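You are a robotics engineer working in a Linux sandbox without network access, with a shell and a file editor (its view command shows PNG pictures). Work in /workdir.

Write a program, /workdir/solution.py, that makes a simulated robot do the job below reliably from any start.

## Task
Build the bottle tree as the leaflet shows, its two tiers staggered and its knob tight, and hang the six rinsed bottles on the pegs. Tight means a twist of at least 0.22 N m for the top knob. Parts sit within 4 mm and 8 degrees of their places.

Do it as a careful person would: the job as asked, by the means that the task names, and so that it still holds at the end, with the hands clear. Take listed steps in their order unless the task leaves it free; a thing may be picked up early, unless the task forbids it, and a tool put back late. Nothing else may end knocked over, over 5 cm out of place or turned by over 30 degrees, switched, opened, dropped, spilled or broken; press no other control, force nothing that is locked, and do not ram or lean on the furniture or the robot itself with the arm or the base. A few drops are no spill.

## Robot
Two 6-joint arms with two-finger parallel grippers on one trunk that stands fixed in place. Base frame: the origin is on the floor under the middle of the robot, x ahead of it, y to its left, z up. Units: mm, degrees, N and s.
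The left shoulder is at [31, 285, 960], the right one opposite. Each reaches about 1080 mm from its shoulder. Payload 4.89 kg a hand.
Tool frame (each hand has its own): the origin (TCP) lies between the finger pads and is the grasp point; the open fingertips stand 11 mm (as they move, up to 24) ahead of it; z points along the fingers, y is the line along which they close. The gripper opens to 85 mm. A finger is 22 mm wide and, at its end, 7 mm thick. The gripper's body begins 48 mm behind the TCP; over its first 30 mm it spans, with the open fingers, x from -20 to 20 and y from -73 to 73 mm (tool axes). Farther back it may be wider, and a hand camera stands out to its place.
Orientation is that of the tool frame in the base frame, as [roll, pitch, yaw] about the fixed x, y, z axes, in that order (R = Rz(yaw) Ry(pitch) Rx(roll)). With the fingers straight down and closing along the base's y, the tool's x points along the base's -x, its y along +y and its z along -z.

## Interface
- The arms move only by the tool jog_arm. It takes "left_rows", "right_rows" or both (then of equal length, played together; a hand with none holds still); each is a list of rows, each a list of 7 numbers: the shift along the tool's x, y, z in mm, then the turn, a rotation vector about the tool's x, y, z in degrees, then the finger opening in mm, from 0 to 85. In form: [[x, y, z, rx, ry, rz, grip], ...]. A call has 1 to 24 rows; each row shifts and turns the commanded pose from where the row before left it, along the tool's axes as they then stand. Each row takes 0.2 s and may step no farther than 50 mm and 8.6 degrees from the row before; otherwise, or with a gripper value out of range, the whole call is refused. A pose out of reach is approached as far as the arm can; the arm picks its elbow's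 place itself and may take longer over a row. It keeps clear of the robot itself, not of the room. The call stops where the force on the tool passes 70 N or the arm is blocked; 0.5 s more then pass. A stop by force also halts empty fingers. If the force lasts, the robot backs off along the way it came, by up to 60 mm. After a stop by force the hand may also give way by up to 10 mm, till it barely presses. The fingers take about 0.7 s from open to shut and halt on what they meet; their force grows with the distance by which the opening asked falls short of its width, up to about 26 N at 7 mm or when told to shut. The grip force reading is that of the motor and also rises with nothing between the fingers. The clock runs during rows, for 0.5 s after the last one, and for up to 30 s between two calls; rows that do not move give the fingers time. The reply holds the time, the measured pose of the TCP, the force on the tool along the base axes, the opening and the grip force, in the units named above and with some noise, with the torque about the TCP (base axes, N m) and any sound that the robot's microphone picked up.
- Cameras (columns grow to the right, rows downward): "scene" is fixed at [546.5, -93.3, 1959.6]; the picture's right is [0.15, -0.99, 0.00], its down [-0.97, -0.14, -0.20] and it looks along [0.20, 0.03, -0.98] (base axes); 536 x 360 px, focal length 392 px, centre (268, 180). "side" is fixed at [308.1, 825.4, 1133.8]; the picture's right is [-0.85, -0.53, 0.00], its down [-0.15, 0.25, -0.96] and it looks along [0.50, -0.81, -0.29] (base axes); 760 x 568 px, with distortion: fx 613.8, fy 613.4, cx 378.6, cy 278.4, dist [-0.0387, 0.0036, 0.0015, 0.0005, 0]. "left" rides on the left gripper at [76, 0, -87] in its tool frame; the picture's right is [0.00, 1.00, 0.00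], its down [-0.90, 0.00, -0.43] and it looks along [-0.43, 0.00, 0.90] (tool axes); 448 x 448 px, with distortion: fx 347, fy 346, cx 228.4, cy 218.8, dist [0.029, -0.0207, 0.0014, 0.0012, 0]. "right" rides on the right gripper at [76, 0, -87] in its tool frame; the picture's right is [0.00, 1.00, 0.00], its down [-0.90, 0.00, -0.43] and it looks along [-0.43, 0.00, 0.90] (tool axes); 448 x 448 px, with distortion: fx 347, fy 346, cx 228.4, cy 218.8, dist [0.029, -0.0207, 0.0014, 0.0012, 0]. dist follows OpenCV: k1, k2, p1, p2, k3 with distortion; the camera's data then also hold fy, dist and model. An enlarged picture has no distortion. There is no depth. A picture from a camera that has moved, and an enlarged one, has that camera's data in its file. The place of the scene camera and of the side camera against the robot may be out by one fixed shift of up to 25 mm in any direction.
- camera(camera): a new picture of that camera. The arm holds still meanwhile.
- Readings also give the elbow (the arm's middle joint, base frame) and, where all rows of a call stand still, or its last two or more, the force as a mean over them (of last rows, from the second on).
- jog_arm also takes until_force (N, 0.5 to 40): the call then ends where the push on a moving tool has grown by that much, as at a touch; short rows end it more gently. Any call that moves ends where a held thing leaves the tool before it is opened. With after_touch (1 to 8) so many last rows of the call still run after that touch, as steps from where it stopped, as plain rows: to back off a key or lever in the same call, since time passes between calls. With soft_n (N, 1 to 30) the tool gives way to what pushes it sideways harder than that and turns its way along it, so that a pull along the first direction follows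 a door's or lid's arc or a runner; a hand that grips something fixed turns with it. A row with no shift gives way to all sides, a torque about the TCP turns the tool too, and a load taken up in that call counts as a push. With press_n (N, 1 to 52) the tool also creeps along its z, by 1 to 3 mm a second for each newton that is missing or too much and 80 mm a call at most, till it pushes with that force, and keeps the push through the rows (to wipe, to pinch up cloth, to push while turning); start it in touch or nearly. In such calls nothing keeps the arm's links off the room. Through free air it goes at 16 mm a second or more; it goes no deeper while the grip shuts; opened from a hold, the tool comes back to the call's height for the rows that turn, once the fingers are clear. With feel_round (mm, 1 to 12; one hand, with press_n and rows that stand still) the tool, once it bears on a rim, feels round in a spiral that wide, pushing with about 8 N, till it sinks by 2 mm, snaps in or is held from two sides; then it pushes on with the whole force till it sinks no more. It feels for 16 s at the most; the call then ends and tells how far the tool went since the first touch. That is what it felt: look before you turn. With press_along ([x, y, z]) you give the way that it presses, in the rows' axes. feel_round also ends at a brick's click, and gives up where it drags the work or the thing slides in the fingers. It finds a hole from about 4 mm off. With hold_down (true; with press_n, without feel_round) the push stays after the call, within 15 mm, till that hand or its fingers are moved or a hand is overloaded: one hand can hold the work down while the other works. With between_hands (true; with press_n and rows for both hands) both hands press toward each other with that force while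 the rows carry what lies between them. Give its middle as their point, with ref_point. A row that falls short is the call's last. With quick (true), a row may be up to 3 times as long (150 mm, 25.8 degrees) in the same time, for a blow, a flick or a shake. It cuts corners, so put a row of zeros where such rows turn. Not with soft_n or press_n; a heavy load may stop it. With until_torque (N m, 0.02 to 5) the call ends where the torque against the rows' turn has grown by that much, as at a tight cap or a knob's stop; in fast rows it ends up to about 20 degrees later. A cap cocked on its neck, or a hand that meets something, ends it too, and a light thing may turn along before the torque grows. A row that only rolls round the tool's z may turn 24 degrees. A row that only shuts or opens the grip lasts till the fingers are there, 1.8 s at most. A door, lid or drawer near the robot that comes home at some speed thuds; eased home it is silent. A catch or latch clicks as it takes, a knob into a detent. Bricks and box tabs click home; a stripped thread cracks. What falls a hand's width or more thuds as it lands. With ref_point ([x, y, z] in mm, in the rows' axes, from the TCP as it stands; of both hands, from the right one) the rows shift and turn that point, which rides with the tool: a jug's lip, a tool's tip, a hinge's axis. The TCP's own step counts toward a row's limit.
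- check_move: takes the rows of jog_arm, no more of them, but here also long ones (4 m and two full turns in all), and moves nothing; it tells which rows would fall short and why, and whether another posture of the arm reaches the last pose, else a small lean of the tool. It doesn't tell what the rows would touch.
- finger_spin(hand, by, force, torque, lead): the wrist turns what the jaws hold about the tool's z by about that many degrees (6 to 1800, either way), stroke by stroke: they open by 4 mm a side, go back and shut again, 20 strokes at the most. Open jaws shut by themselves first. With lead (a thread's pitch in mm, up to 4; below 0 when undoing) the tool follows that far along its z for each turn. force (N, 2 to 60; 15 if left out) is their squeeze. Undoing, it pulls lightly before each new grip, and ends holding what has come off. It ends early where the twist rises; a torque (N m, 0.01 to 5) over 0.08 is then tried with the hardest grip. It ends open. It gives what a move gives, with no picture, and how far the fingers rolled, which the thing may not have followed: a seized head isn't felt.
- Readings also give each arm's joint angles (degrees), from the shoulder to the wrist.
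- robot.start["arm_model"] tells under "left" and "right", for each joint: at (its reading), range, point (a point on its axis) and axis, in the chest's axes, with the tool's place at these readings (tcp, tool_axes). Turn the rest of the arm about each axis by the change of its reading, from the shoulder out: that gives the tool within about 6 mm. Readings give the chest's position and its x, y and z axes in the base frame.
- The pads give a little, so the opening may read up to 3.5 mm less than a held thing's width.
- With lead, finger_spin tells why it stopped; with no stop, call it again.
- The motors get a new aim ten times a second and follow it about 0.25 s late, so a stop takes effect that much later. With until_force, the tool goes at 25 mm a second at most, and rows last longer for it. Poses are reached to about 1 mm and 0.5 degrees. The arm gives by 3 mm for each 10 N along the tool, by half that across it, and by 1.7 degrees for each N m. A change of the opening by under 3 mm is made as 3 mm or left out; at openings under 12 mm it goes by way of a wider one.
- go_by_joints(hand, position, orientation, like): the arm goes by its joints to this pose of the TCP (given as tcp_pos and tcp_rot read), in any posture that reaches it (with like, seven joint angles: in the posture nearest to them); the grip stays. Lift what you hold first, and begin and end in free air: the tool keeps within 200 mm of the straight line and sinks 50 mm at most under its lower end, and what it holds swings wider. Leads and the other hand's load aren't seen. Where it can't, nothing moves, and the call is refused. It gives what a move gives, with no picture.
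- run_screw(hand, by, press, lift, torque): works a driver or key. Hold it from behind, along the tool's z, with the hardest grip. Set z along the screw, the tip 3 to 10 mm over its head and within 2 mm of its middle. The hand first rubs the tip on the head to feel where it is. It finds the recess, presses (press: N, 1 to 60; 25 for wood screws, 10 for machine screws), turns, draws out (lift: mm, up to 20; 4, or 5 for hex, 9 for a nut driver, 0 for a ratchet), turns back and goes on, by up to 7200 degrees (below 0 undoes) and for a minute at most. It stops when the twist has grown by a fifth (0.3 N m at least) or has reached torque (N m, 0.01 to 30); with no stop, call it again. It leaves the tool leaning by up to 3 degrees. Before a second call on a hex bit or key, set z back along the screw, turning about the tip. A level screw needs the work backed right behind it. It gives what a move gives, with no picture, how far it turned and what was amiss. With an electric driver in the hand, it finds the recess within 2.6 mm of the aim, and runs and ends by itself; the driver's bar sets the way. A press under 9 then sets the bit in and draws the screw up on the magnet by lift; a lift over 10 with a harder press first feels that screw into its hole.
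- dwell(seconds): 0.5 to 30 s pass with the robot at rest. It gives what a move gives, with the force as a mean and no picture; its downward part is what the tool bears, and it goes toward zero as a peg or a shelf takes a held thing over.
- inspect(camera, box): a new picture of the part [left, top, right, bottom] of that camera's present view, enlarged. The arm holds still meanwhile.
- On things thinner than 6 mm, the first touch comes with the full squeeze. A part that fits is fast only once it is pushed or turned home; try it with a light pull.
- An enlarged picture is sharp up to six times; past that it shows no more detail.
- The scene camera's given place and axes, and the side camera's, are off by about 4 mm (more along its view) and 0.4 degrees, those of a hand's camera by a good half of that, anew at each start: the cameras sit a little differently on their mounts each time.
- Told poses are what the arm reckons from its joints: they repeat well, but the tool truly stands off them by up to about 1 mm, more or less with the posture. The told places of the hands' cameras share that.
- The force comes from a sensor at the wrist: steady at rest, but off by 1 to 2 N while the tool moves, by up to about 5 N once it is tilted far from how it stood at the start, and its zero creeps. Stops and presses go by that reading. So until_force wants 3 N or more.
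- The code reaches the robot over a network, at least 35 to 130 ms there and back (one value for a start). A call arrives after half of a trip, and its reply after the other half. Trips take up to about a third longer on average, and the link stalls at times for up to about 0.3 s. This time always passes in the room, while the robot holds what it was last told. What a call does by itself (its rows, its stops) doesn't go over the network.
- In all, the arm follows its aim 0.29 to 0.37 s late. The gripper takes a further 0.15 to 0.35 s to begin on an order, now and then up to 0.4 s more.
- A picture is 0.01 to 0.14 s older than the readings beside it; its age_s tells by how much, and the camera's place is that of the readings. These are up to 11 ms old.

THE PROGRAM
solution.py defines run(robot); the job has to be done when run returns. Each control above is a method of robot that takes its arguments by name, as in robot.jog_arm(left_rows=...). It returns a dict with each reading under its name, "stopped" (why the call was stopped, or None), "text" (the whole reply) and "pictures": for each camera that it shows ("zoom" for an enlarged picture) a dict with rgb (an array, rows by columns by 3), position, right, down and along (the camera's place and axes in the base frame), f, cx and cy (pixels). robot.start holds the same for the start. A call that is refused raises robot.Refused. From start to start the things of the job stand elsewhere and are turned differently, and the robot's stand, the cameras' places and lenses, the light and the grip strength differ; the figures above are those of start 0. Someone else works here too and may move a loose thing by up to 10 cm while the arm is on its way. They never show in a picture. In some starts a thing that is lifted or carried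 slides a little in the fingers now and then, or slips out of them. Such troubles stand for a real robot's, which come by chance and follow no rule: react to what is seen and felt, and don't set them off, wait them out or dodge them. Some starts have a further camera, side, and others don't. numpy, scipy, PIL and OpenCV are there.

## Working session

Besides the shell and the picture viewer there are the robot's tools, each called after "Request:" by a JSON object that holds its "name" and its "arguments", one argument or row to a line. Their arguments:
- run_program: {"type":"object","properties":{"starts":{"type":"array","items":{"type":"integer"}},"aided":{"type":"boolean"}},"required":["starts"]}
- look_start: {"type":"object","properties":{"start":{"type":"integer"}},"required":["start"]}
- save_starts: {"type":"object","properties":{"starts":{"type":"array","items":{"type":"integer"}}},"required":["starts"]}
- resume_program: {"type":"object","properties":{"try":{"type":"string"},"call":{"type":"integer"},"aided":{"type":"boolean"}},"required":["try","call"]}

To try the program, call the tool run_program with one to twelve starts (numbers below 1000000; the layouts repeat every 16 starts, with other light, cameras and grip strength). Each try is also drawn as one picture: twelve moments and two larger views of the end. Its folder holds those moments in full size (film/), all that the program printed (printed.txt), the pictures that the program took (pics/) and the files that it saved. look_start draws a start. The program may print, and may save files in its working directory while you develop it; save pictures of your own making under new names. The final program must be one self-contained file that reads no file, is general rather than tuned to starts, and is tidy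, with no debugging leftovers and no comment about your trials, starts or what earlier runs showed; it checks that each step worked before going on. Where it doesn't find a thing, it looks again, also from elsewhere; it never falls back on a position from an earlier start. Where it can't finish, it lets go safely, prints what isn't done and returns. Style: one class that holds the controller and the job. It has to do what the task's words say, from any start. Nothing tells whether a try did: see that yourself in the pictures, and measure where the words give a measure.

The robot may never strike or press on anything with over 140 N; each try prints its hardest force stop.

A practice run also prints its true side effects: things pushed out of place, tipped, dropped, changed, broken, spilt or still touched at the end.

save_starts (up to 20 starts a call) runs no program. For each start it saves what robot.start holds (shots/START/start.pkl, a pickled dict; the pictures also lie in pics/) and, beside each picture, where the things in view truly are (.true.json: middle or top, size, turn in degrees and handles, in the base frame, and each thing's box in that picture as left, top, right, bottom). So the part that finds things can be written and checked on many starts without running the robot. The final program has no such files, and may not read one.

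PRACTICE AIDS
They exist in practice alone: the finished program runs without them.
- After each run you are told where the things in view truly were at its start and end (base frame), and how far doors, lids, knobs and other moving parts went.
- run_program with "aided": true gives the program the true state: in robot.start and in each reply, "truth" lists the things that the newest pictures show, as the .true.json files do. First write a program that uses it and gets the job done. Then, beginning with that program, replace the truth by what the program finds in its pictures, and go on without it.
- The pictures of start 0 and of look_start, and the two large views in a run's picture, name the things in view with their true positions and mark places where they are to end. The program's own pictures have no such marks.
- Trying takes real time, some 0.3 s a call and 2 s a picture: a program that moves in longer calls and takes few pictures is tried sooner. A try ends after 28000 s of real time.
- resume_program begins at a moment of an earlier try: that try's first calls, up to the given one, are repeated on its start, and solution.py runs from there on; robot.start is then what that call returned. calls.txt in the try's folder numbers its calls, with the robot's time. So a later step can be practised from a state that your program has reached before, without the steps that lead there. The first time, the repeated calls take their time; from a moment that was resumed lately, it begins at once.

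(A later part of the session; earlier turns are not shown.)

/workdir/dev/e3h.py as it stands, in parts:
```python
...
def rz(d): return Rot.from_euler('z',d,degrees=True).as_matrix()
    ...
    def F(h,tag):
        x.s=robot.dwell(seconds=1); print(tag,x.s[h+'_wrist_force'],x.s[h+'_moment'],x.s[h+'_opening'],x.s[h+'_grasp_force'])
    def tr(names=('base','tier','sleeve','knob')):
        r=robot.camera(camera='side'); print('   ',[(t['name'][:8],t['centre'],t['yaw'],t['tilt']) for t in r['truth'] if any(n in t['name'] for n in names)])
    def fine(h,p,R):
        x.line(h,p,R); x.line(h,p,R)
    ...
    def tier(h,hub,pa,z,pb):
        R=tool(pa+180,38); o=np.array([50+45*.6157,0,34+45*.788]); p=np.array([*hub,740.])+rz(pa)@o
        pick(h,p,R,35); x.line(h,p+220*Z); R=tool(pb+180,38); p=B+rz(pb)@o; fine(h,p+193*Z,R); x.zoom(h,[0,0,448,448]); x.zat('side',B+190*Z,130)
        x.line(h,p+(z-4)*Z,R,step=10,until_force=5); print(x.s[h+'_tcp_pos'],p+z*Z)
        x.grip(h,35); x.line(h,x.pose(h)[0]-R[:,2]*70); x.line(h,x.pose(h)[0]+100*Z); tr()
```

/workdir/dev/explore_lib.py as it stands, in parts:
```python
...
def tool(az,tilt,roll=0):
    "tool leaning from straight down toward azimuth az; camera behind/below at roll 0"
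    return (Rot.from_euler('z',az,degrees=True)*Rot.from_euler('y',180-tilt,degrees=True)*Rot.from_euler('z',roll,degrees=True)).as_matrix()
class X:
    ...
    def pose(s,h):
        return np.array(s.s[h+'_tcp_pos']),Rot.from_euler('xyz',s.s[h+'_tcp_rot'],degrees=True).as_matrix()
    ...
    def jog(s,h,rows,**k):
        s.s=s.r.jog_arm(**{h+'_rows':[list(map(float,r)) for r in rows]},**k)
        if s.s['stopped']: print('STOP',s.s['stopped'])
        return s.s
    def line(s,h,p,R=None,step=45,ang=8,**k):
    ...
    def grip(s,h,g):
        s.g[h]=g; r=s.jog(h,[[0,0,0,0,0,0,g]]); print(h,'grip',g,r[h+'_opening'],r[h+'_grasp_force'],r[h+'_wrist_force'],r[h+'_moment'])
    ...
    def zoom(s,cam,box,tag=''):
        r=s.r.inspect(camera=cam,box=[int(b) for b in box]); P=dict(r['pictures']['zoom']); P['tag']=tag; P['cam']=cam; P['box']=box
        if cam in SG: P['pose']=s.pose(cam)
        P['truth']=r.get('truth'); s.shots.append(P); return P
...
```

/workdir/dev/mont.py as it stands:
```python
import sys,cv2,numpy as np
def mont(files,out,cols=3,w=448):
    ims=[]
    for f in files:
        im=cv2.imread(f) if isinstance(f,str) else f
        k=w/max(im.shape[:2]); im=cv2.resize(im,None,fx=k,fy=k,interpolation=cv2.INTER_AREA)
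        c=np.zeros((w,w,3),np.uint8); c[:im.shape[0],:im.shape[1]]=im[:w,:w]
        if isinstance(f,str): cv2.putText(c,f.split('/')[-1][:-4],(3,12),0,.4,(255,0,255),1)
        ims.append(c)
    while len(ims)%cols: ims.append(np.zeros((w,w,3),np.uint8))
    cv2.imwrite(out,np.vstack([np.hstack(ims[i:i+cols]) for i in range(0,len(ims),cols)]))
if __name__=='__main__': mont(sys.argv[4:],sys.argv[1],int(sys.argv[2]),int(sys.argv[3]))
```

View /tmp/a.png

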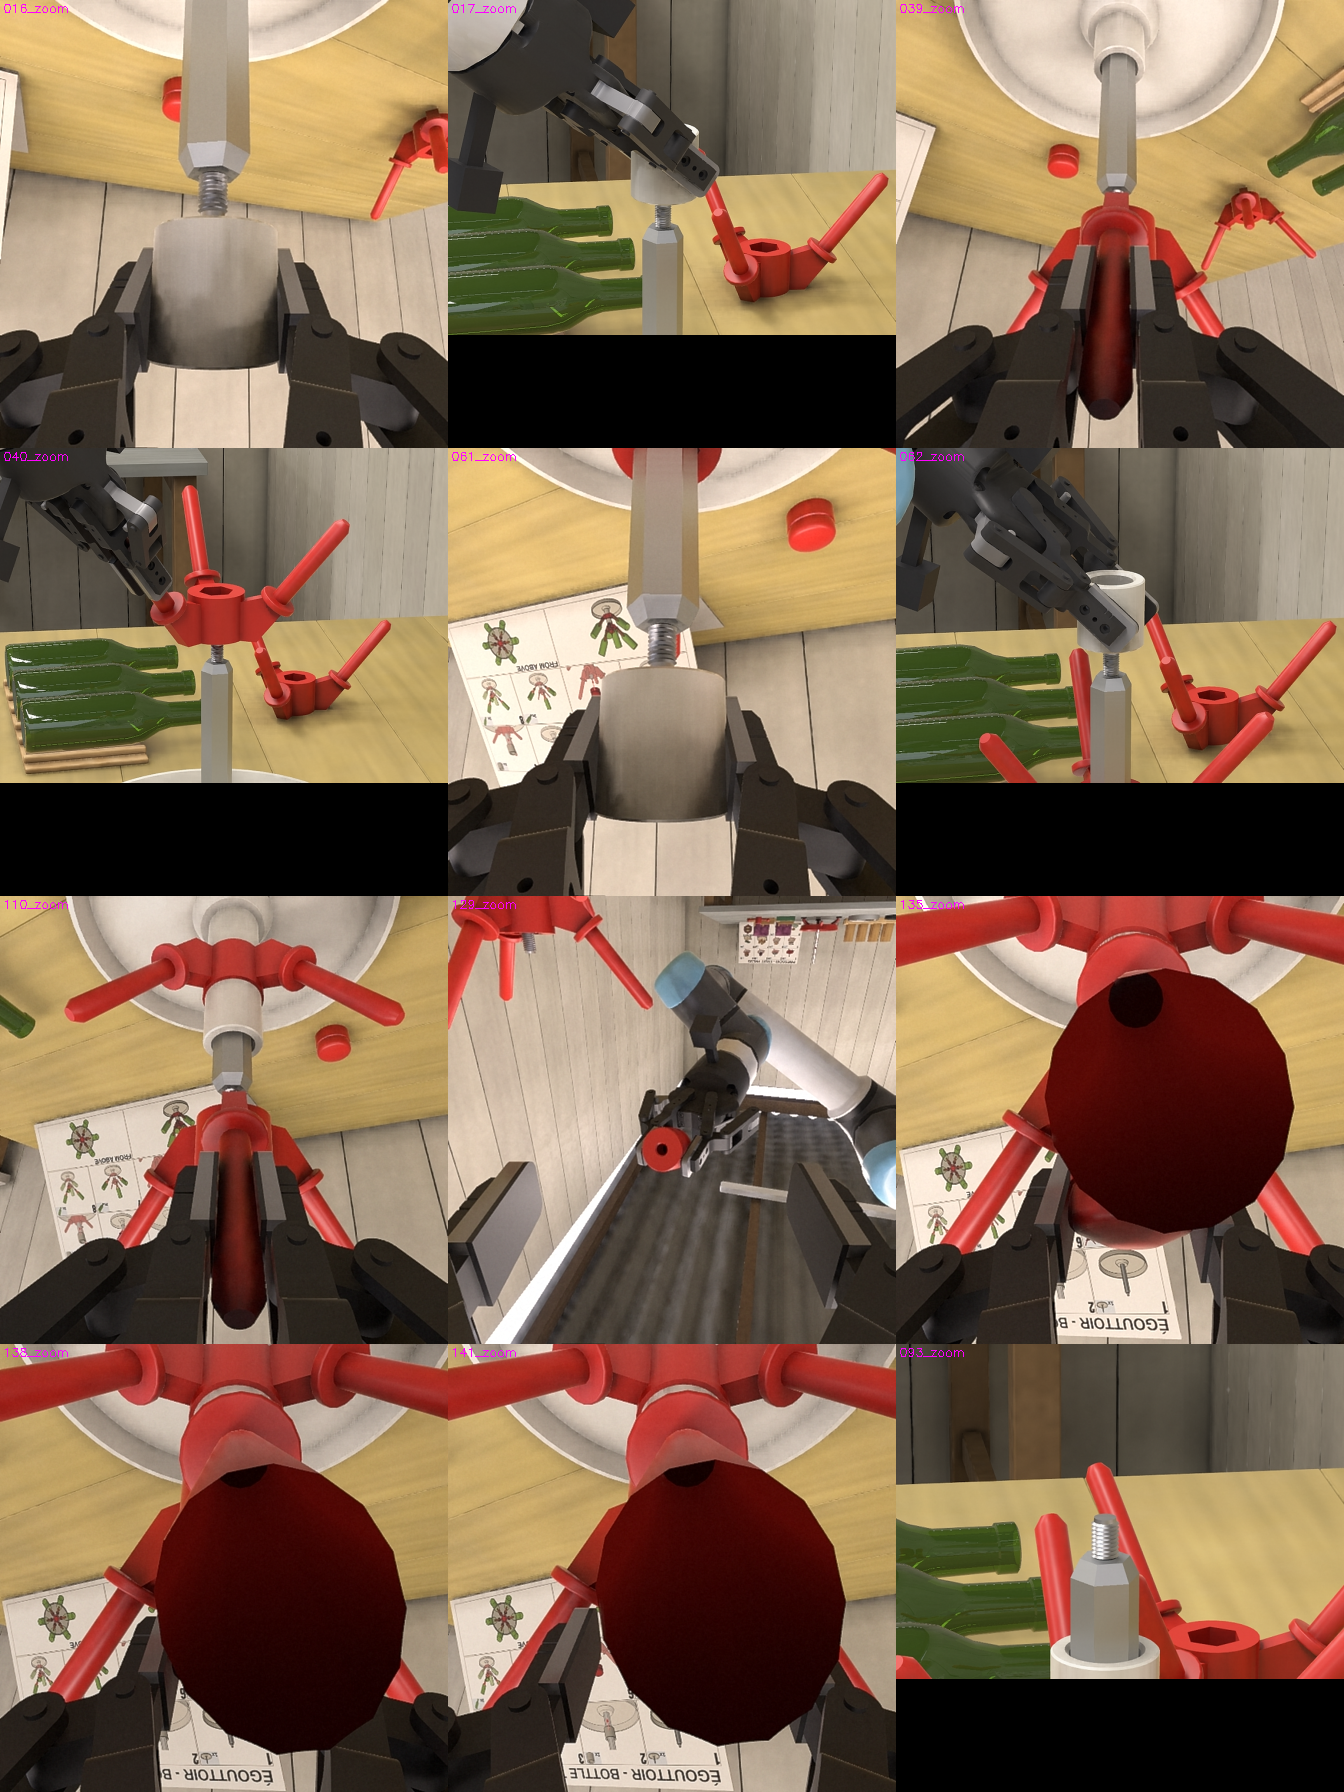

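```bash
cd /workdir/dev && cat e3h.py > e5.py; cat >> e5.py <<'E'
    x.s=robot.dwell(seconds=.5); x.g['left']=35
    x.zat=lambda *a:None; x.zoom=lambda *a:None
    tier('left',(911,324),237,138,155)
    h='left'
    p=np.array([1016,91,740+22.]); x.g[h]=70
    x.line(h,np.array([950,200,1050.]),tool(-50,35)); R=tool(-50,35)
    x.line(h,p-R[:,2]*50+60*Z,R); x.line(h,p-R[:,2]*50,R); fine(h,p,R); x.grip(h,0); x.line(h,p+140*Z,R);x.line(h,np.array([900,100,1030.]),R)
    R=tool(-85,35); x.line(h,B+270*Z,R); fine(h,B+(22+192)*Z,R)
    x.line(h,B+(22+170)*Z,R,step=2,until_force=4); print(x.s[h+'_tcp_pos'])
    x.grip(h,52); x.line(h,B+270*Z,R); R=tool(25,15); x.line(h,B+270*Z,R)
    z=183+20
    fine(h,B+z*Z,R)
    def rd(tag): print(tag,x.s[h+'_tcp_pos'],x.s[h+'_tcp_rot'],x.s[h+'_wrist_force'],x.s[h+'_moment'],x.s[h+'_opening'],x.s['clock'])
    def cone(deg,n,g,dz,**k):
        p0,R0=x.pose(h); up=R0.T@Z
        return x.jog(h,[[*(up*dz/n),*(up*deg/n),g]]*n,**k)
    for i in range(24):
        x.grip(h,34 if i<18 else 0)
        if i<2: cone(-100,12,x.g[h],-.42)
        elif i<5: cone(-100,6,x.g[h],-.42,quick=True)
        elif i<18: cone(-100,4,x.g[h],-.42,quick=True)
        else: cone(-100,12,x.g[h],-.42,until_torque=.3)
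        rd('turned'); st=x.s['stopped']
        if st or i in(1,4,10,17): tr(('knob','base','tier'))
        if st:
            F(h,'held'); cone(-8,4,0,0); rd('more'); tr(('knob','base','tier')); cone(-8,4,0,0); rd('more'); tr(('knob','base','tier'))
            x.grip(h,52); F(h,'free'); tr(('knob','base','tier')); break
        x.grip(h,52); cone(100,4,52,0,quick=True); z-=.42
        if np.linalg.norm(x.pose(h)[0]-B-z*Z)>1: x.line(h,B+z*Z,R)
    x.line(h,B+330*Z); x.line(h,np.array([750,292,950.]),tool(6,30))
    # bottle onto lower peg at 95 deg
    m=np.array([756,292,773.])+95*rz(6)[:,0]; R=tool(6,30); p=m-110*rz(6)[:,0]-4*R[:,2]
    x.g[h]=68; x.line(h,p-60*R[:,2],R); fine(h,p,R); F(h,'before'); x.grip(h,0); x.line(h,p+150*Z); F(h,'lifted')
    X.zoom(x,h,[0,0,448,448])
    d=rz(95)@[.6157,0,.788]; c=B+rz(95)@[50,0,34+62]; R=tool(-85,-22); p=c+110*d-4*R[:,2]
    x.line(h,p+120*d,R); fine(h,p+88*d,R); X.zoom(x,h,[0,0,448,448])
    x.line(h,p-4*d,R,step=10,until_force=5); print(x.pose(h)[0]-p); tr(('wine','base','tier'))
    x.grip(h,68); tr(('wine','base','tier')); x.line(h,p-70*R[:,2]); X.zoom(x,h,[0,0,448,448]); tr(('wine','base','tier'))
    print('nominal',c+95*d)
    x.line(h,np.array([600,350,1100.]),tool(0,0))
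    # drag by the rim
    h='right'; R=tool(90,0); p=B+[-122,0,34]; x.g[h]=25
    x.line(h,np.array([620,45,1000.]),R); x.line(h,np.array([620,45,850.]),R)
    r=robot.camera(camera='side')
E
cat k0.py explore_lib.py e5.py > ../solution.py; sed -i '/# drag by the rim/,$d' ../solution.py
```

```text
(no output)
```

Request:
{"name": "resume_program", "arguments": {
  "try": "005_start13",
  "call": 76,
  "aided": true
}}

```text
start 13: the program ran to its end; ended at 335 s after 148 calls; force stops 0; side effects: none; picture: runs/007_start13/film.png
truly, at the start (base frame, mm): bottle tree base middle [820.0, 45.0, 834.0], turned -85.0 degrees; spacer sleeve middle [641.0, 48.0, 760.0], turned -176.0 degrees; peg tier middle [975.0, 381.0, 789.0], turned -3.0 degrees; small wine bottle middle [739.0, 467.0, 773.0], turned -84.0 degrees; small wine bottle middle [748.0, 380.0, 773.0], turned -84.0 degrees; small wine bottle middle [756.0, 292.0, 773.0], turned -84.0 degrees; spacer sleeve middle [642.0, -71.0, 760.0], turned 0.0 degrees; peg tier middle [935.0, -244.0, 789.0], turned -90.0 degrees; small wine bottle middle [732.0, -200.0, 773.0], turned -92.0 degrees; small wine bottle middle [729.0, -288.0, 773.0], turned -92.0 degrees; small wine bottle middle [726.0, -376.0, 773.0], turned -92.0 degrees; top knob middle [1016.0, 91.0, 756.0], turned 64.0 degrees; bottle cradle middle [691.0, -289.0, 746.0], turned -92.0 degrees; bottle cradle middle [710.0, 374.0, 746.0], turned -84.0 degrees
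truly, at the end (base frame, mm): bottle tree base middle [820.0, 45.0, 834.0], turned -86.0 degrees; spacer sleeve middle [820.0, 45.0, 859.0], turned 139.0 degrees; peg tier middle [820.0, 22.0, 928.0], turned -89.0 degrees; small wine bottle middle [739.0, 467.0, 773.0], turned -84.0 degrees; small wine bottle middle [748.0, 380.0, 773.0], turned -84.0 degrees; small wine bottle middle [811.0, 159.0, 906.0], turned -169.0 degrees; spacer sleeve middle [820.0, 46.0, 782.0], turned 5.0 degrees; peg tier middle [841.0, 36.0, 852.0], turned -26.0 degrees; small wine bottle middle [732.0, -200.0, 773.0], turned -92.0 degrees; small wine bottle middle [729.0, -288.0, 773.0], turned -92.0 degrees; small wine bottle middle [726.0, -376.0, 773.0], turned -92.0 degrees; top knob middle [820.0, 45.0, 932.0], turned 7.0 degrees; bottle cradle middle [691.0, -289.0, 746.0], turned -92.0 degrees; bottle cradle middle [710.0, 374.0, 746.0], turned -84.0 degrees
, -2.3] [0.06, -0.19, -0.02] 53.7 37.1
left err [-0.9 -0.2  0.6] [ 0.11 -0.08  0.16] q [10.6, 44.4, 0.0, 46.7, 84.8, 111.2, -73.1] F [-1.7, -0.6, -2.3] [0.13, -0.19, -0.11] t 322.6
left err [ 0.8 -0.3 -0.3] [ 0.11 -0.08 -0.24] q [11.9, 46.3, 0.0, 47.0, 86.8, 111.1, -72.1] F [-1.2, -0.4, -2.1] [0.07, -0.14, -0.06] t 323.6
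left err [ 0.1 -0.3  0.4] [-0.32  0.25  0.21] q [11.8, 46.4, 0.0, 46.5, 86.0, 110.6, -71.8] F [-0.8, -0.4, -2.1] [0.08, -0.1, -0.03] t 324.5
STOP stopped in row 10 (left hand): the force on the tool changed by as much as was asked; the commanded pose now lies on the row's line, as far along as the tool got
left err [0.  3.3 2.7] [ 0.01 -0.09 -0.24] q [15.5, 52.2, 0.0, 46.1, 90.4, 110.6, -68.3] F [-0.8, 0.0, -1.7] [0.04, -0.08, -0.03] t 329.3
[ 0.22998766  0.81371119 -0.48873542]
    [('bottle t', [820.0, 45.0, 834.0], -86.0, 0), ('peg tier', [819.0, 22.0, 927.0], -90.0, 0), ('small wi', [739.0, 467.0, 773.0], -84.0, 90), ('small wi', [748.0, 380.0, 773.0], -84.0, 90), ('small wi', [811.0, 154.0, 910.0], -171.0, 142), ('peg tier', [841.0, 34.0, 851.0], -26.0, 0), ('small wi', [732.0, -200.0, 773.0], -92.0, 90), ('small wi', [729.0, -288.0, 773.0], -92.0, 90), ('small wi', [726.0, -376.0, 773.0], -92.0, 90)]
left grip 68 68.4 0.0 [-1.4, -0.4, 0.4] [0.06, -0.16, -0.06]
    [('bottle t', [820.0, 45.0, 834.0], -86.0, 0), ('peg tier', [820.0, 22.0, 928.0], -89.0, 1), ('small wi', [739.0, 467.0, 773.0], -84.0, 90), ('small wi', [748.0, 380.0, 773.0], -84.0, 90), ('small wi', [811.0, 159.0, 906.0], -169.0, 137), ('peg tier', [841.0, 36.0, 852.0], -26.0, 2), ('small wi', [732.0, -200.0, 773.0], -92.0, 90), ('small wi', [729.0, -288.0, 773.0], -92.0, 90), ('small wi', [726.0, -376.0, 773.0], -92.0, 90)]
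left err [-0.9 -0.4  0.2] [-0.1  -0.01  0.  ] q [17.3, 54.4, 0.0, 32.3, 78.2, 110.3, -66.5] F [-1.8, -0.1, 0.4] [0.03, -0.22, -0.09] t 332.1
    [('bottle t', [820.0, 45.0, 834.0], -86.0, 0), ('peg tier', [820.0, 22.0, 928.0], -89.0, 1), ('small wi', [739.0, 467.0, 773.0], -84.0, 90), ('small wi', [748.0, 380.0, 773.0], -84.0, 90), ('small wi', [811.0, 159.0, 906.0], -169.0, 137), ('peg tier', [841.0, 36.0, 852.0], -26.0, 2), ('small wi', [732.0, -200.0, 773.0], -92.0, 90), ('small wi', [729.0, -288.0, 773.0], -92.0, 90), ('small wi', [726.0, -376.0, 773.0], -92.0, 90)]
nominal [810.54434274 153.07865709 910.86      ]
left err [-0.4 -0.1 -0.3] [-0.2 -0.1  0.2] q [-6.9, 5.0, 0.0, 91.1, 96.2, 89.8, -6.7] F [-0.9, 0.0, 0.7] [0.03, -0.11, -0.01] t 335.4
```

```bash
cd /workdir; sed 's/ q \[[^]]*\]//' runs/007_start13/printed.txt | cut -c1-330 | tail -n +20 | grep -v '^\(right\|left\) err \[ *-\?[01]\.[0-9]* *-\?[01]\.[0-9]* *-\?[01]\.[0-9]* *\]' | grep -v 'grip 52\|grip 34'; python3 dev/mont.py /tmp/a.png 2 500 $(ls runs/007_start13/pics/*zoom.png | tail -3) $(ls runs/007_start13/pics/*side.png | tail -1)
```

```text
left grip 0 39.6 37.2 [0.5, -1.3, 5.1] [-0.01, -0.06, -0.04]
left err [ 0.3 -0.2 -3.5] [0.07 0.38 0.23] F [0.0, 0.0, 0.8] [0.04, 0.08, 0.02] t 154.2
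STOP stopped in row 5 (left hand): the force on the tool changed by as much as was asked; the commanded pose now lies on the row's line, as far along as the tool got
left err [-0.2 -0.5 15.6] [-0.21  0.15 -0.02] F [0.8, 0.0, 1.2] [0.03, 0.12, -0.03] t 161.4
[819.8, 44.5, 947.6]
turned [819.4, 45.2, 941.9] [179.9, 14.9, 104.7] [-0.3, 1.1, 0.5] [0.07, 0.04, 0.03] 39.6 174.2
turned [819.6, 44.7, 942.7] [179.9, 14.9, 104.8] [0.6, 2.3, 0.6] [-0.06, 0.02, 0.04] 39.6 182.1
    [('bottle t', [820.0, 45.0, 834.0], -86.0, 0), ('peg tier', [822.0, 22.0, 927.0], -85.0, 0), ('peg tier', [841.0, 36.0, 851.0], -26.0, 0), ('top knob', [820.0, 45.0, 939.0], -171.0, 0)]
turned [819.5, 45.3, 942.4] [-180.0, 14.8, 105.0] [0.1, 2.0, 0.5] [-0.01, 0.07, 0.01] 39.6 188.8
turned [819.6, 45.3, 941.5] [179.8, 15.0, 104.9] [-1.9, 2.2, 0.2] [0.13, 0.05, 0.07] 40.0 195.5
turned [819.6, 44.7, 940.7] [-179.9, 14.8, 105.2] [-0.5, -4.5, 0.8] [0.05, 0.04, 0.05] 39.6 202.8
    [('bottle t', [820.0, 45.0, 834.0], -86.0, 0), ('peg tier', [822.0, 22.0, 927.0], -85.0, 0), ('peg tier', [841.0, 36.0, 851.0], -26.0, 0), ('top knob', [820.0, 45.0, 937.0], -111.0, 0)]
turned [819.8, 44.2, 940.3] [-179.9, 14.5, 105.1] [-1.9, -3.2, 1.1] [0.04, 0.01, 0.05] 39.2 210.0
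turned [819.4, 45.6, 940.8] [-180.0, 15.2, 104.9] [-0.7, -0.4, 1.6] [0.0, -0.01, 0.05] 40.0 217.0
turned [819.6, 44.7, 940.2] [-179.9, 14.9, 104.7] [1.7, -2.4, 1.1] [0.06, 0.12, 0.01] 39.6 223.3
turned [819.8, 44.2, 939.1] [179.6, 15.3, 105.0] [-3.8, -0.8, 0.8] [0.07, 0.19, 0.05] 39.2 230.2
turned [819.8, 43.9, 938.9] [179.6, 15.4, 104.9] [-5.3, -0.9, 0.5] [0.0, 0.14, 0.03] 40.0 236.5
turned [819.8, 44.9, 938.7] [-179.9, 14.7, 105.2] [-2.0, 0.1, 1.0] [-0.06, 0.03, 0.07] 39.6 243.8
    [('bottle t', [820.0, 45.0, 834.0], -86.0, 0), ('peg tier', [819.0, 22.0, 927.0], -91.0, 0), ('peg tier', [841.0, 36.0, 851.0], -26.0, 0), ('top knob', [820.0, 45.0, 935.0], 7.0, 0)]
turned [819.6, 45.3, 938.8] [-179.8, 14.6, 105.1] [-1.9, -0.5, 0.4] [0.09, 0.18, 0.05] 39.6 250.3
turned [819.8, 44.4, 938.6] [-179.7, 15.1, 105.2] [1.4, -1.9, 2.3] [-0.01, 0.11, 0.06] 40.0 256.2
turned [819.8, 45.2, 938.6] [-179.7, 15.2, 105.1] [-1.4, -0.3, 2.7] [-0.04, 0.06, 0.05] 39.6 262.1
turned [819.5, 45.6, 938.7] [-179.8, 15.4, 105.4] [-2.0, 2.8, 4.6] [-0.01, 0.18, 0.04] 39.2 268.2
turned [819.3, 46.6, 938.6] [-179.8, 15.5, 105.5] [-2.5, 4.3, 5.5] [0.02, 0.24, 0.08] 39.6 275.4
turned [819.9, 45.1, 938.6] [-179.6, 15.9, 105.4] [-1.6, -0.5, 4.7] [0.06, 0.16, 0.07] 39.6 282.1
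turned [819.7, 45.6, 938.4] [-179.5, 16.2, 105.5] [-3.9, 1.5, 6.3] [0.12, 0.06, 0.03] 39.6 288.7
    [('bottle t', [820.0, 45.0, 834.0], -86.0, 0), ('peg tier', [819.0, 22.0, 927.0], -92.0, 0), ('peg tier', [841.0, 35.0, 851.0], -26.0, 0), ('top knob', [820.0, 45.0, 932.0], 30.0, 0)]
left grip 0 40.0 37.5 [-3.0, -0.6, 4.8] [0.07, -0.01, -0.01]
STOP stopped in row 3 (left hand): the torque grew by the amount asked; the commanded pose is now the measured one
turned [819.4, 44.6, 938.3] [179.6, 14.6, -161.8] [-0.7, -1.7, 0.1] [0.01, -0.07, -0.1] 40.0 296.6
    [('bottle t', [820.0, 45.0, 834.0], -86.0, 0), ('peg tier', [820.0, 21.0, 927.0], -87.0, 0), ('peg tier', [841.0, 35.0, 851.0], -26.0, 0), ('top knob', [820.0, 45.0, 932.0], 23.0, 0)]
held [-0.8, 0.2, 0.6] [0.06, -0.04, -0.08] 40.0 37.7
more [819.4, 44.6, 938.3] [179.5, 14.6, -169.4] [0.1, -1.0, 1.4] [0.12, 0.05, 0.0] 40.0 299.9
    [('bottle t', [820.0, 45.0, 834.0], -86.0, 0), ('peg tier', [820.0, 22.0, 927.0], -90.0, 0), ('peg tier', [841.0, 35.0, 851.0], -26.0, 0), ('top knob', [820.0, 45.0, 932.0], 15.0, 0)]
more [819.3, 44.7, 938.3] [179.4, 14.7, -177.5] [-0.2, -1.4, 0.0] [0.16, -0.11, 0.03] 40.0 301.6
    [('bottle t', [820.0, 45.0, 834.0], -86.0, 0), ('peg tier', [820.0, 21.0, 927.0], -90.0, 0), ('peg tier', [841.0, 35.0, 851.0], -26.0, 0), ('top knob', [820.0, 45.0, 932.0], 7.0, 0)]
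free [-1.2, 0.0, -0.2] [-0.01, -0.16, 0.0] 51.7 0.0
    [('bottle t', [820.0, 45.0, 834.0], -86.0, 0), ('peg tier', [820.0, 21.0, 927.0], -90.0, 0), ('peg tier', [841.0, 35.0, 851.0], -26.0, 0), ('top knob', [820.0, 45.0, 932.0], 7.0, 0)]
before [-1.2, 0.0, 0.3] [0.0, -0.09, -0.01] 68.9 0.2
left grip 0 53.7 37.0 [-1.7, 0.0, 0.6] [0.01, -0.12, -0.02]
lifted [-1.4, -0.2, -2.3] [0.06, -0.19, -0.02] 53.7 37.1
STOP stopped in row 10 (left hand): the force on the tool changed by as much as was asked; the commanded pose now lies on the row's line, as far along as the tool got
left err [0.  3.3 2.7] [ 0.01 -0.09 -0.24] F [-0.8, 0.0, -1.7] [0.04, -0.08, -0.03] t 329.3
[ 0.22998766  0.81371119 -0.48873542]
    [('bottle t', [820.0, 45.0, 834.0], -86.0, 0), ('peg tier', [819.0, 22.0, 927.0], -90.0, 0), ('small wi', [739.0, 467.0, 773.0], -84.0, 90), ('small wi', [748.0, 380.0, 773.0], -84.0, 90), ('small wi', [811.0, 154.0, 910.0], -171.0, 142), ('peg tier', [841.0, 34.0, 851.0], -26.0, 0), ('small wi', [732.0, -200.0, 773.0], -92.
left grip 68 68.4 0.0 [-1.4, -0.4, 0.4] [0.06, -0.16, -0.06]
    [('bottle t', [820.0, 45.0, 834.0], -86.0, 0), ('peg tier', [820.0, 22.0, 928.0], -89.0, 1), ('small wi', [739.0, 467.0, 773.0], -84.0, 90), ('small wi', [748.0, 380.0, 773.0], -84.0, 90), ('small wi', [811.0, 159.0, 906.0], -169.0, 137), ('peg tier', [841.0, 36.0, 852.0], -26.0, 2), ('small wi', [732.0, -200.0, 773.0], -92.
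    [('bottle t', [820.0, 45.0, 834.0], -86.0, 0), ('peg tier', [820.0, 22.0, 928.0], -89.0, 1), ('small wi', [739.0, 467.0, 773.0], -84.0, 90), ('small wi', [748.0, 380.0, 773.0], -84.0, 90), ('small wi', [811.0, 159.0, 906.0], -169.0, 137), ('peg tier', [841.0, 36.0, 852.0], -26.0, 2), ('small wi', [732.0, -200.0, 773.0], -92.
nominal [810.54434274 153.07865709 910.86      ]
```

View /tmp/a.png

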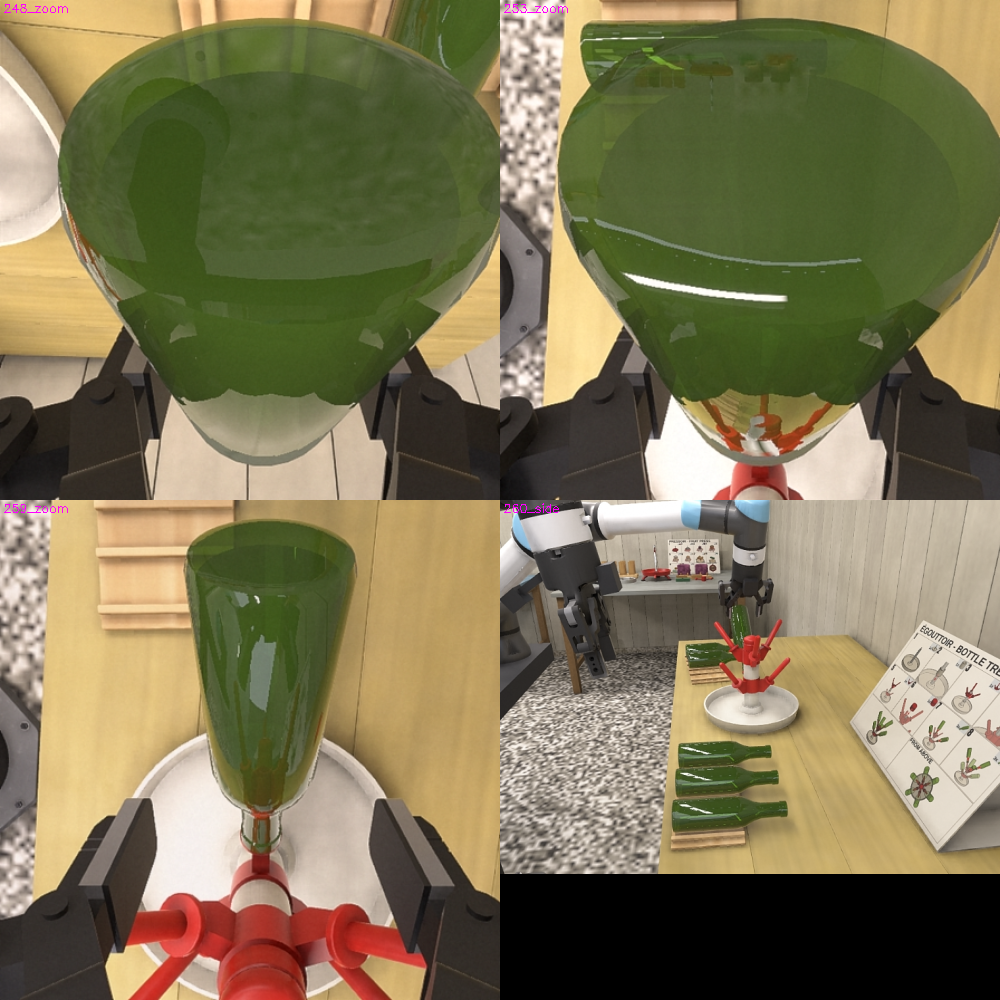

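```bash
cd /workdir
cd dev && cat e3h.py > e6.py; sed -n '/x.s=robot.dwell(seconds=.5); x.g/,/x.line(h,B+(22+170)/p' e5.py >> e6.py; cat >> e6.py <<'E'
    def rd(tag): print(tag,x.s[h+'_tcp_pos'],x.s[h+'_tcp_rot'],x.s[h+'_wrist_force'],x.s[h+'_moment'],x.s[h+'_opening'],x.s['clock'])
    def cone(deg,n,g,dz,**k):
        p0,R0=x.pose(h); up=R0.T@Z
        return x.jog(h,[[*(up*dz/n),*(up*deg/n),g]]*n,**k)
    x.grip(h,50); x.line(h,B+270*Z,R); R=tool(120,0); x.line(h,B+270*Z,R,ang=8)
    z=183+29
    fine(h,B+z*Z,R)
    for i in range(7):
        x.grip(h,34); cone(-290,13,34,-1.2,**({'until_torque':.2} if i>4 else {})); rd('turned'); x.grip(h,50); z-=1.2
        if i<6: cone(290,13,50,0); x.line(h,B+z*Z,R)
    tr(('knob','base','tier'))
    x.line(h,B+225*Z); R=tool(25,15); x.line(h,B+225*Z,R); fine(h,B+z*Z,R)
    stop=False
    for i in range(6):
        x.grip(h,0); r=cone(-100,12,0,-.4,until_torque=.15); rd('turned')
        if r['stopped']: break
        x.grip(h,50); cone(100,4,50,0,quick=True)
    tr(('knob','base','tier'))
    for i in range(16):
        cone(-4,1,0,0); rd('step')
        if i%4==3: tr(('knob','base')); print(x.s['text'].split('chest axes')[1][60:])
    x.grip(h,50); rd('free'); x.line(h,B+330*Z); x.line(h,np.array([600,350,1100.]),tool(0,0))
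    h='right'; R=tool(90,0); p=B+[-122,0,36]; x.g[h]=25
    x.line(h,np.array([640,45,1000.]),R); x.line(h,np.array([640,45,850.]),R); x.line(h,p+60*Z,R); x.line(h,p,R,step=10,until_force=5); rd('down'); x.grip(h,0)
    for i in range(4):
        x.line(h,p-[10*i+10,0,0],R,step=4); rd('drag')
    x.grip(h,25); rd('free'); tr(('knob','base'))
E
cat k0.py explore_lib.py e6.py > ../solution.py
```

```text
(no output)
```

Request:
{"name": "resume_program", "arguments": {
  "try": "005_start13",
  "call": 76,
  "aided": true
}}

```text
start 13: the program crashed; ended at 171 s after 36 calls; force stops 0; side effects: none; picture: runs/008_start13/film.png
truly, at the start (base frame, mm): bottle tree base middle [820.0, 45.0, 834.0], turned -85.0 degrees; spacer sleeve middle [641.0, 48.0, 760.0], turned -176.0 degrees; peg tier middle [975.0, 381.0, 789.0], turned -3.0 degrees; small wine bottle middle [739.0, 467.0, 773.0], turned -84.0 degrees; small wine bottle middle [748.0, 380.0, 773.0], turned -84.0 degrees; small wine bottle middle [756.0, 292.0, 773.0], turned -84.0 degrees; spacer sleeve middle [642.0, -71.0, 760.0], turned 0.0 degrees; peg tier middle [935.0, -244.0, 789.0], turned -90.0 degrees; small wine bottle middle [732.0, -200.0, 773.0], turned -92.0 degrees; small wine bottle middle [729.0, -288.0, 773.0], turned -92.0 degrees; small wine bottle middle [726.0, -376.0, 773.0], turned -92.0 degrees; top knob middle [1016.0, 91.0, 756.0], turned 64.0 degrees; bottle cradle middle [691.0, -289.0, 746.0], turned -92.0 degrees; bottle cradle middle [710.0, 374.0, 746.0], turned -84.0 degrees
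truly, at the end (base frame, mm): bottle tree base middle [820.0, 45.0, 834.0], turned -86.0 degrees; spacer sleeve middle [820.0, 46.0, 858.0], turned 139.0 degrees; peg tier middle [822.0, 22.0, 927.0], turned -85.0 degrees; small wine bottle middle [739.0, 467.0, 773.0], turned -84.0 degrees; small wine bottle middle [748.0, 380.0, 773.0], turned -84.0 degrees; small wine bottle middle [756.0, 292.0, 773.0], turned -84.0 degrees; spacer sleeve middle [820.0, 46.0, 782.0], turned 5.0 degrees; peg tier middle [841.0, 36.0, 851.0], turned -26.0 degrees; small wine bottle middle [732.0, -200.0, 773.0], turned -92.0 degrees; small wine bottle middle [729.0, -288.0, 773.0], turned -92.0 degrees; small wine bottle middle [726.0, -376.0, 773.0], turned -92.0 degrees; top knob middle [820.0, 45.0, 939.0], turned 29.0 degrees; bottle cradle middle [691.0, -289.0, 746.0], turned -92.0 degrees; bottle cradle middle [710.0, 374.0, 746.0], turned -84.0 degrees
2, 0.5] [0.01, 0.07, -0.02] t 155.8
left err [-0.5  0.1  0.3] [-0.26 -0.43 -0.01] q [7.7, 42.8, 0.0, 59.0, 111.0, 55.8, -74.6] F [0.7, 0.5, 0.5] [-0.03, 0.11, -0.03] t 157.6
left err [0.  0.2 0. ] [ 0.11 -0.07  0.06] q [7.8, 45.2, 0.0, 63.0, 117.0, 56.1, -74.6] F [0.8, 0.4, 1.2] [0.04, 0.1, -0.04] t 158.8
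left err [ 0.1 -0.2 -0.4] [-0.23  0.31 -0.03] q [7.7, 45.4, 0.0, 62.7, 116.6, 55.8, -74.6] F [0.6, 0.2, 1.2] [0.05, 0.08, 0.0] t 159.7
STOP stopped in row 5 (left hand): the force on the tool changed by as much as was asked; the commanded pose now lies on the row's line, as far along as the tool got
left err [-0.2 -0.5 15.6] [-0.21  0.15 -0.02] q [7.7, 45.6, 0.0, 63.3, 117.5, 55.8, -74.6] F [0.8, 0.0, 1.2] [0.03, 0.12, -0.03] t 161.4
[819.8, 44.5, 947.6]
left grip 50 50.4 0.0 [1.1, 0.2, 0.9] [0.0, 0.15, -0.05]
left err [0.3 0.1 1. ] [0.59 0.13 0.04] q [7.9, 43.1, 0.0, 57.9, 109.6, 56.5, -74.5] F [0.4, 0.2, 0.7] [-0.02, 0.07, -0.02] t 163.9
left err [-1.2 -0.8 -0.3] [-4.92 15.12 51.88] q [13.5, 68.0, 0.0, 1.3, 61.0, 77.1, -175.2] F [0.4, -0.2, 0.8] [0.04, 0.04, 0.0] t 167.5
left err [-0.5 -1.3 57.7] [-4.99 15.03 51.98] q [13.5, 68.1, 0.0, 1.1, 61.0, 77.0, -175.1] F [0.2, -0.4, 0.7] [0.06, 0.02, 0.01] t 168.5
left err [-1.4 -2.1 56.2] [-4.71 14.64 51.54] q [13.7, 66.8, 0.0, 3.9, 62.6, 77.5, -175.4] F [-0.1, 0.1, 1.0] [-0.02, -0.04, 0.02] t 169.7
left grip 34 34.3 0.1 [-0.2, 0.0, 0.9] [-0.01, -0.05, 0.02]
Traceback (most recent call last):
  File "solution.py", line 123, in run
    x.grip(h,34); cone(-290,13,34,-1.2,**({'until_torque':.2} if i>4 else {})); rd('turned'); x.grip(h,50); z-=1.2
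                  ~~~~^^^^^^^^^^^^^^^^^^^^^^^^^^^^^^^^^^^^^^^^^^^^^^^^^^^^^^^^
  File "solution.py", line 118, in cone
    return x.jog(h,[[*(up*dz/n),*(up*deg/n),g]]*n,**k)
           ~~~~~^^^^^^^^^^^^^^^^^^^^^^^^^^^^^^^^^^^^^^
  File "solution.py", line 47, in jog
    s.s=s.r.jog_arm(**{h+'_rows':[list(map(float,r)) for r in rows]},**k)
        ~~~~~~~~~~~^^^^^^^^^^^^^^^^^^^^^^^^^^^^^^^^^^^^^^^^^^^^^^^^^^^^^^
Refused: row 1 steps farther than a row can; nothing moved
```

```bash
cd /workdir; sed 's/ q \[[^]]*\]//' runs/008_start13/printed.txt | cut -c1-250 | tail -n +30 | grep -v '^\(right\|left\) err \[ *-\?[01]\.[0-9]* *-\?[01]\.[0-9]* *-\?[01]\.[0-9]* *\]' | grep -v 'grip 50\|grip 34'
```

```text
STOP stopped in row 5 (left hand): the force on the tool changed by as much as was asked; the commanded pose now lies on the row's line, as far along as the tool got
left err [-0.2 -0.5 15.6] [-0.21  0.15 -0.02] F [0.8, 0.0, 1.2] [0.03, 0.12, -0.03] t 161.4
[819.8, 44.5, 947.6]
left err [-0.5 -1.3 57.7] [-4.99 15.03 51.98] F [0.2, -0.4, 0.7] [0.06, 0.02, 0.01] t 168.5
left err [-1.4 -2.1 56.2] [-4.71 14.64 51.54] F [-0.1, 0.1, 1.0] [-0.02, -0.04, 0.02] t 169.7
Traceback (most recent call last):
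  File "solution.py", line 123, in run
    x.grip(h,34); cone(-290,13,34,-1.2,**({'until_torque':.2} if i>4 else {})); rd('turned'); x.grip(h,50); z-=1.2
                  ~~~~^^^^^^^^^^^^^^^^^^^^^^^^^^^^^^^^^^^^^^^^^^^^^^^^^^^^^^^^
  File "solution.py", line 118, in cone
    return x.jog(h,[[*(up*dz/n),*(up*deg/n),g]]*n,**k)
           ~~~~~^^^^^^^^^^^^^^^^^^^^^^^^^^^^^^^^^^^^^^
  File "solution.py", line 47, in jog
    s.s=s.r.jog_arm(**{h+'_rows':[list(map(float,r)) for r in rows]},**k)
        ~~~~~~~~~~~^^^^^^^^^^^^^^^^^^^^^^^^^^^^^^^^^^^^^^^^^^^^^^^^^^^^^^
Refused: row 1 steps farther than a row can; nothing moved
```

```bash
cd /workdir; ls; ls dev runs; wc -l dev/*.py
```

```text
dev
lay.py
pics
runs
shots
solution.py
start0
dev:
e1.py
e2.py
e3.py
e3h.py
e4.py
e5.py
e6.py
explore_lib.py
f1.py
f2.py
f3.py
f4.py
g1.py
k0.py
kin.py
mont.py
par_base.pkl
par_tier.pkl
par_tier2.pkl
plan0.py
shapefit.py

runs:
002_start0
003_start0
004_start0
005_start13
006_start13
007_start13
008_start13
   27 dev/e1.py
   25 dev/e2.py
   32 dev/e3.py
   25 dev/e3h.py
   43 dev/e4.py
   69 dev/e5.py
   61 dev/e6.py
   52 dev/explore_lib.py
   27 dev/f1.py
   25 dev/f2.py
   18 dev/f3.py
   25 dev/f4.py
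   13 dev/g1.py
   28 dev/k0.py
   39 dev/kin.py
   12 dev/mont.py
   80 dev/plan0.py
   85 dev/shapefit.py
  686 total
```

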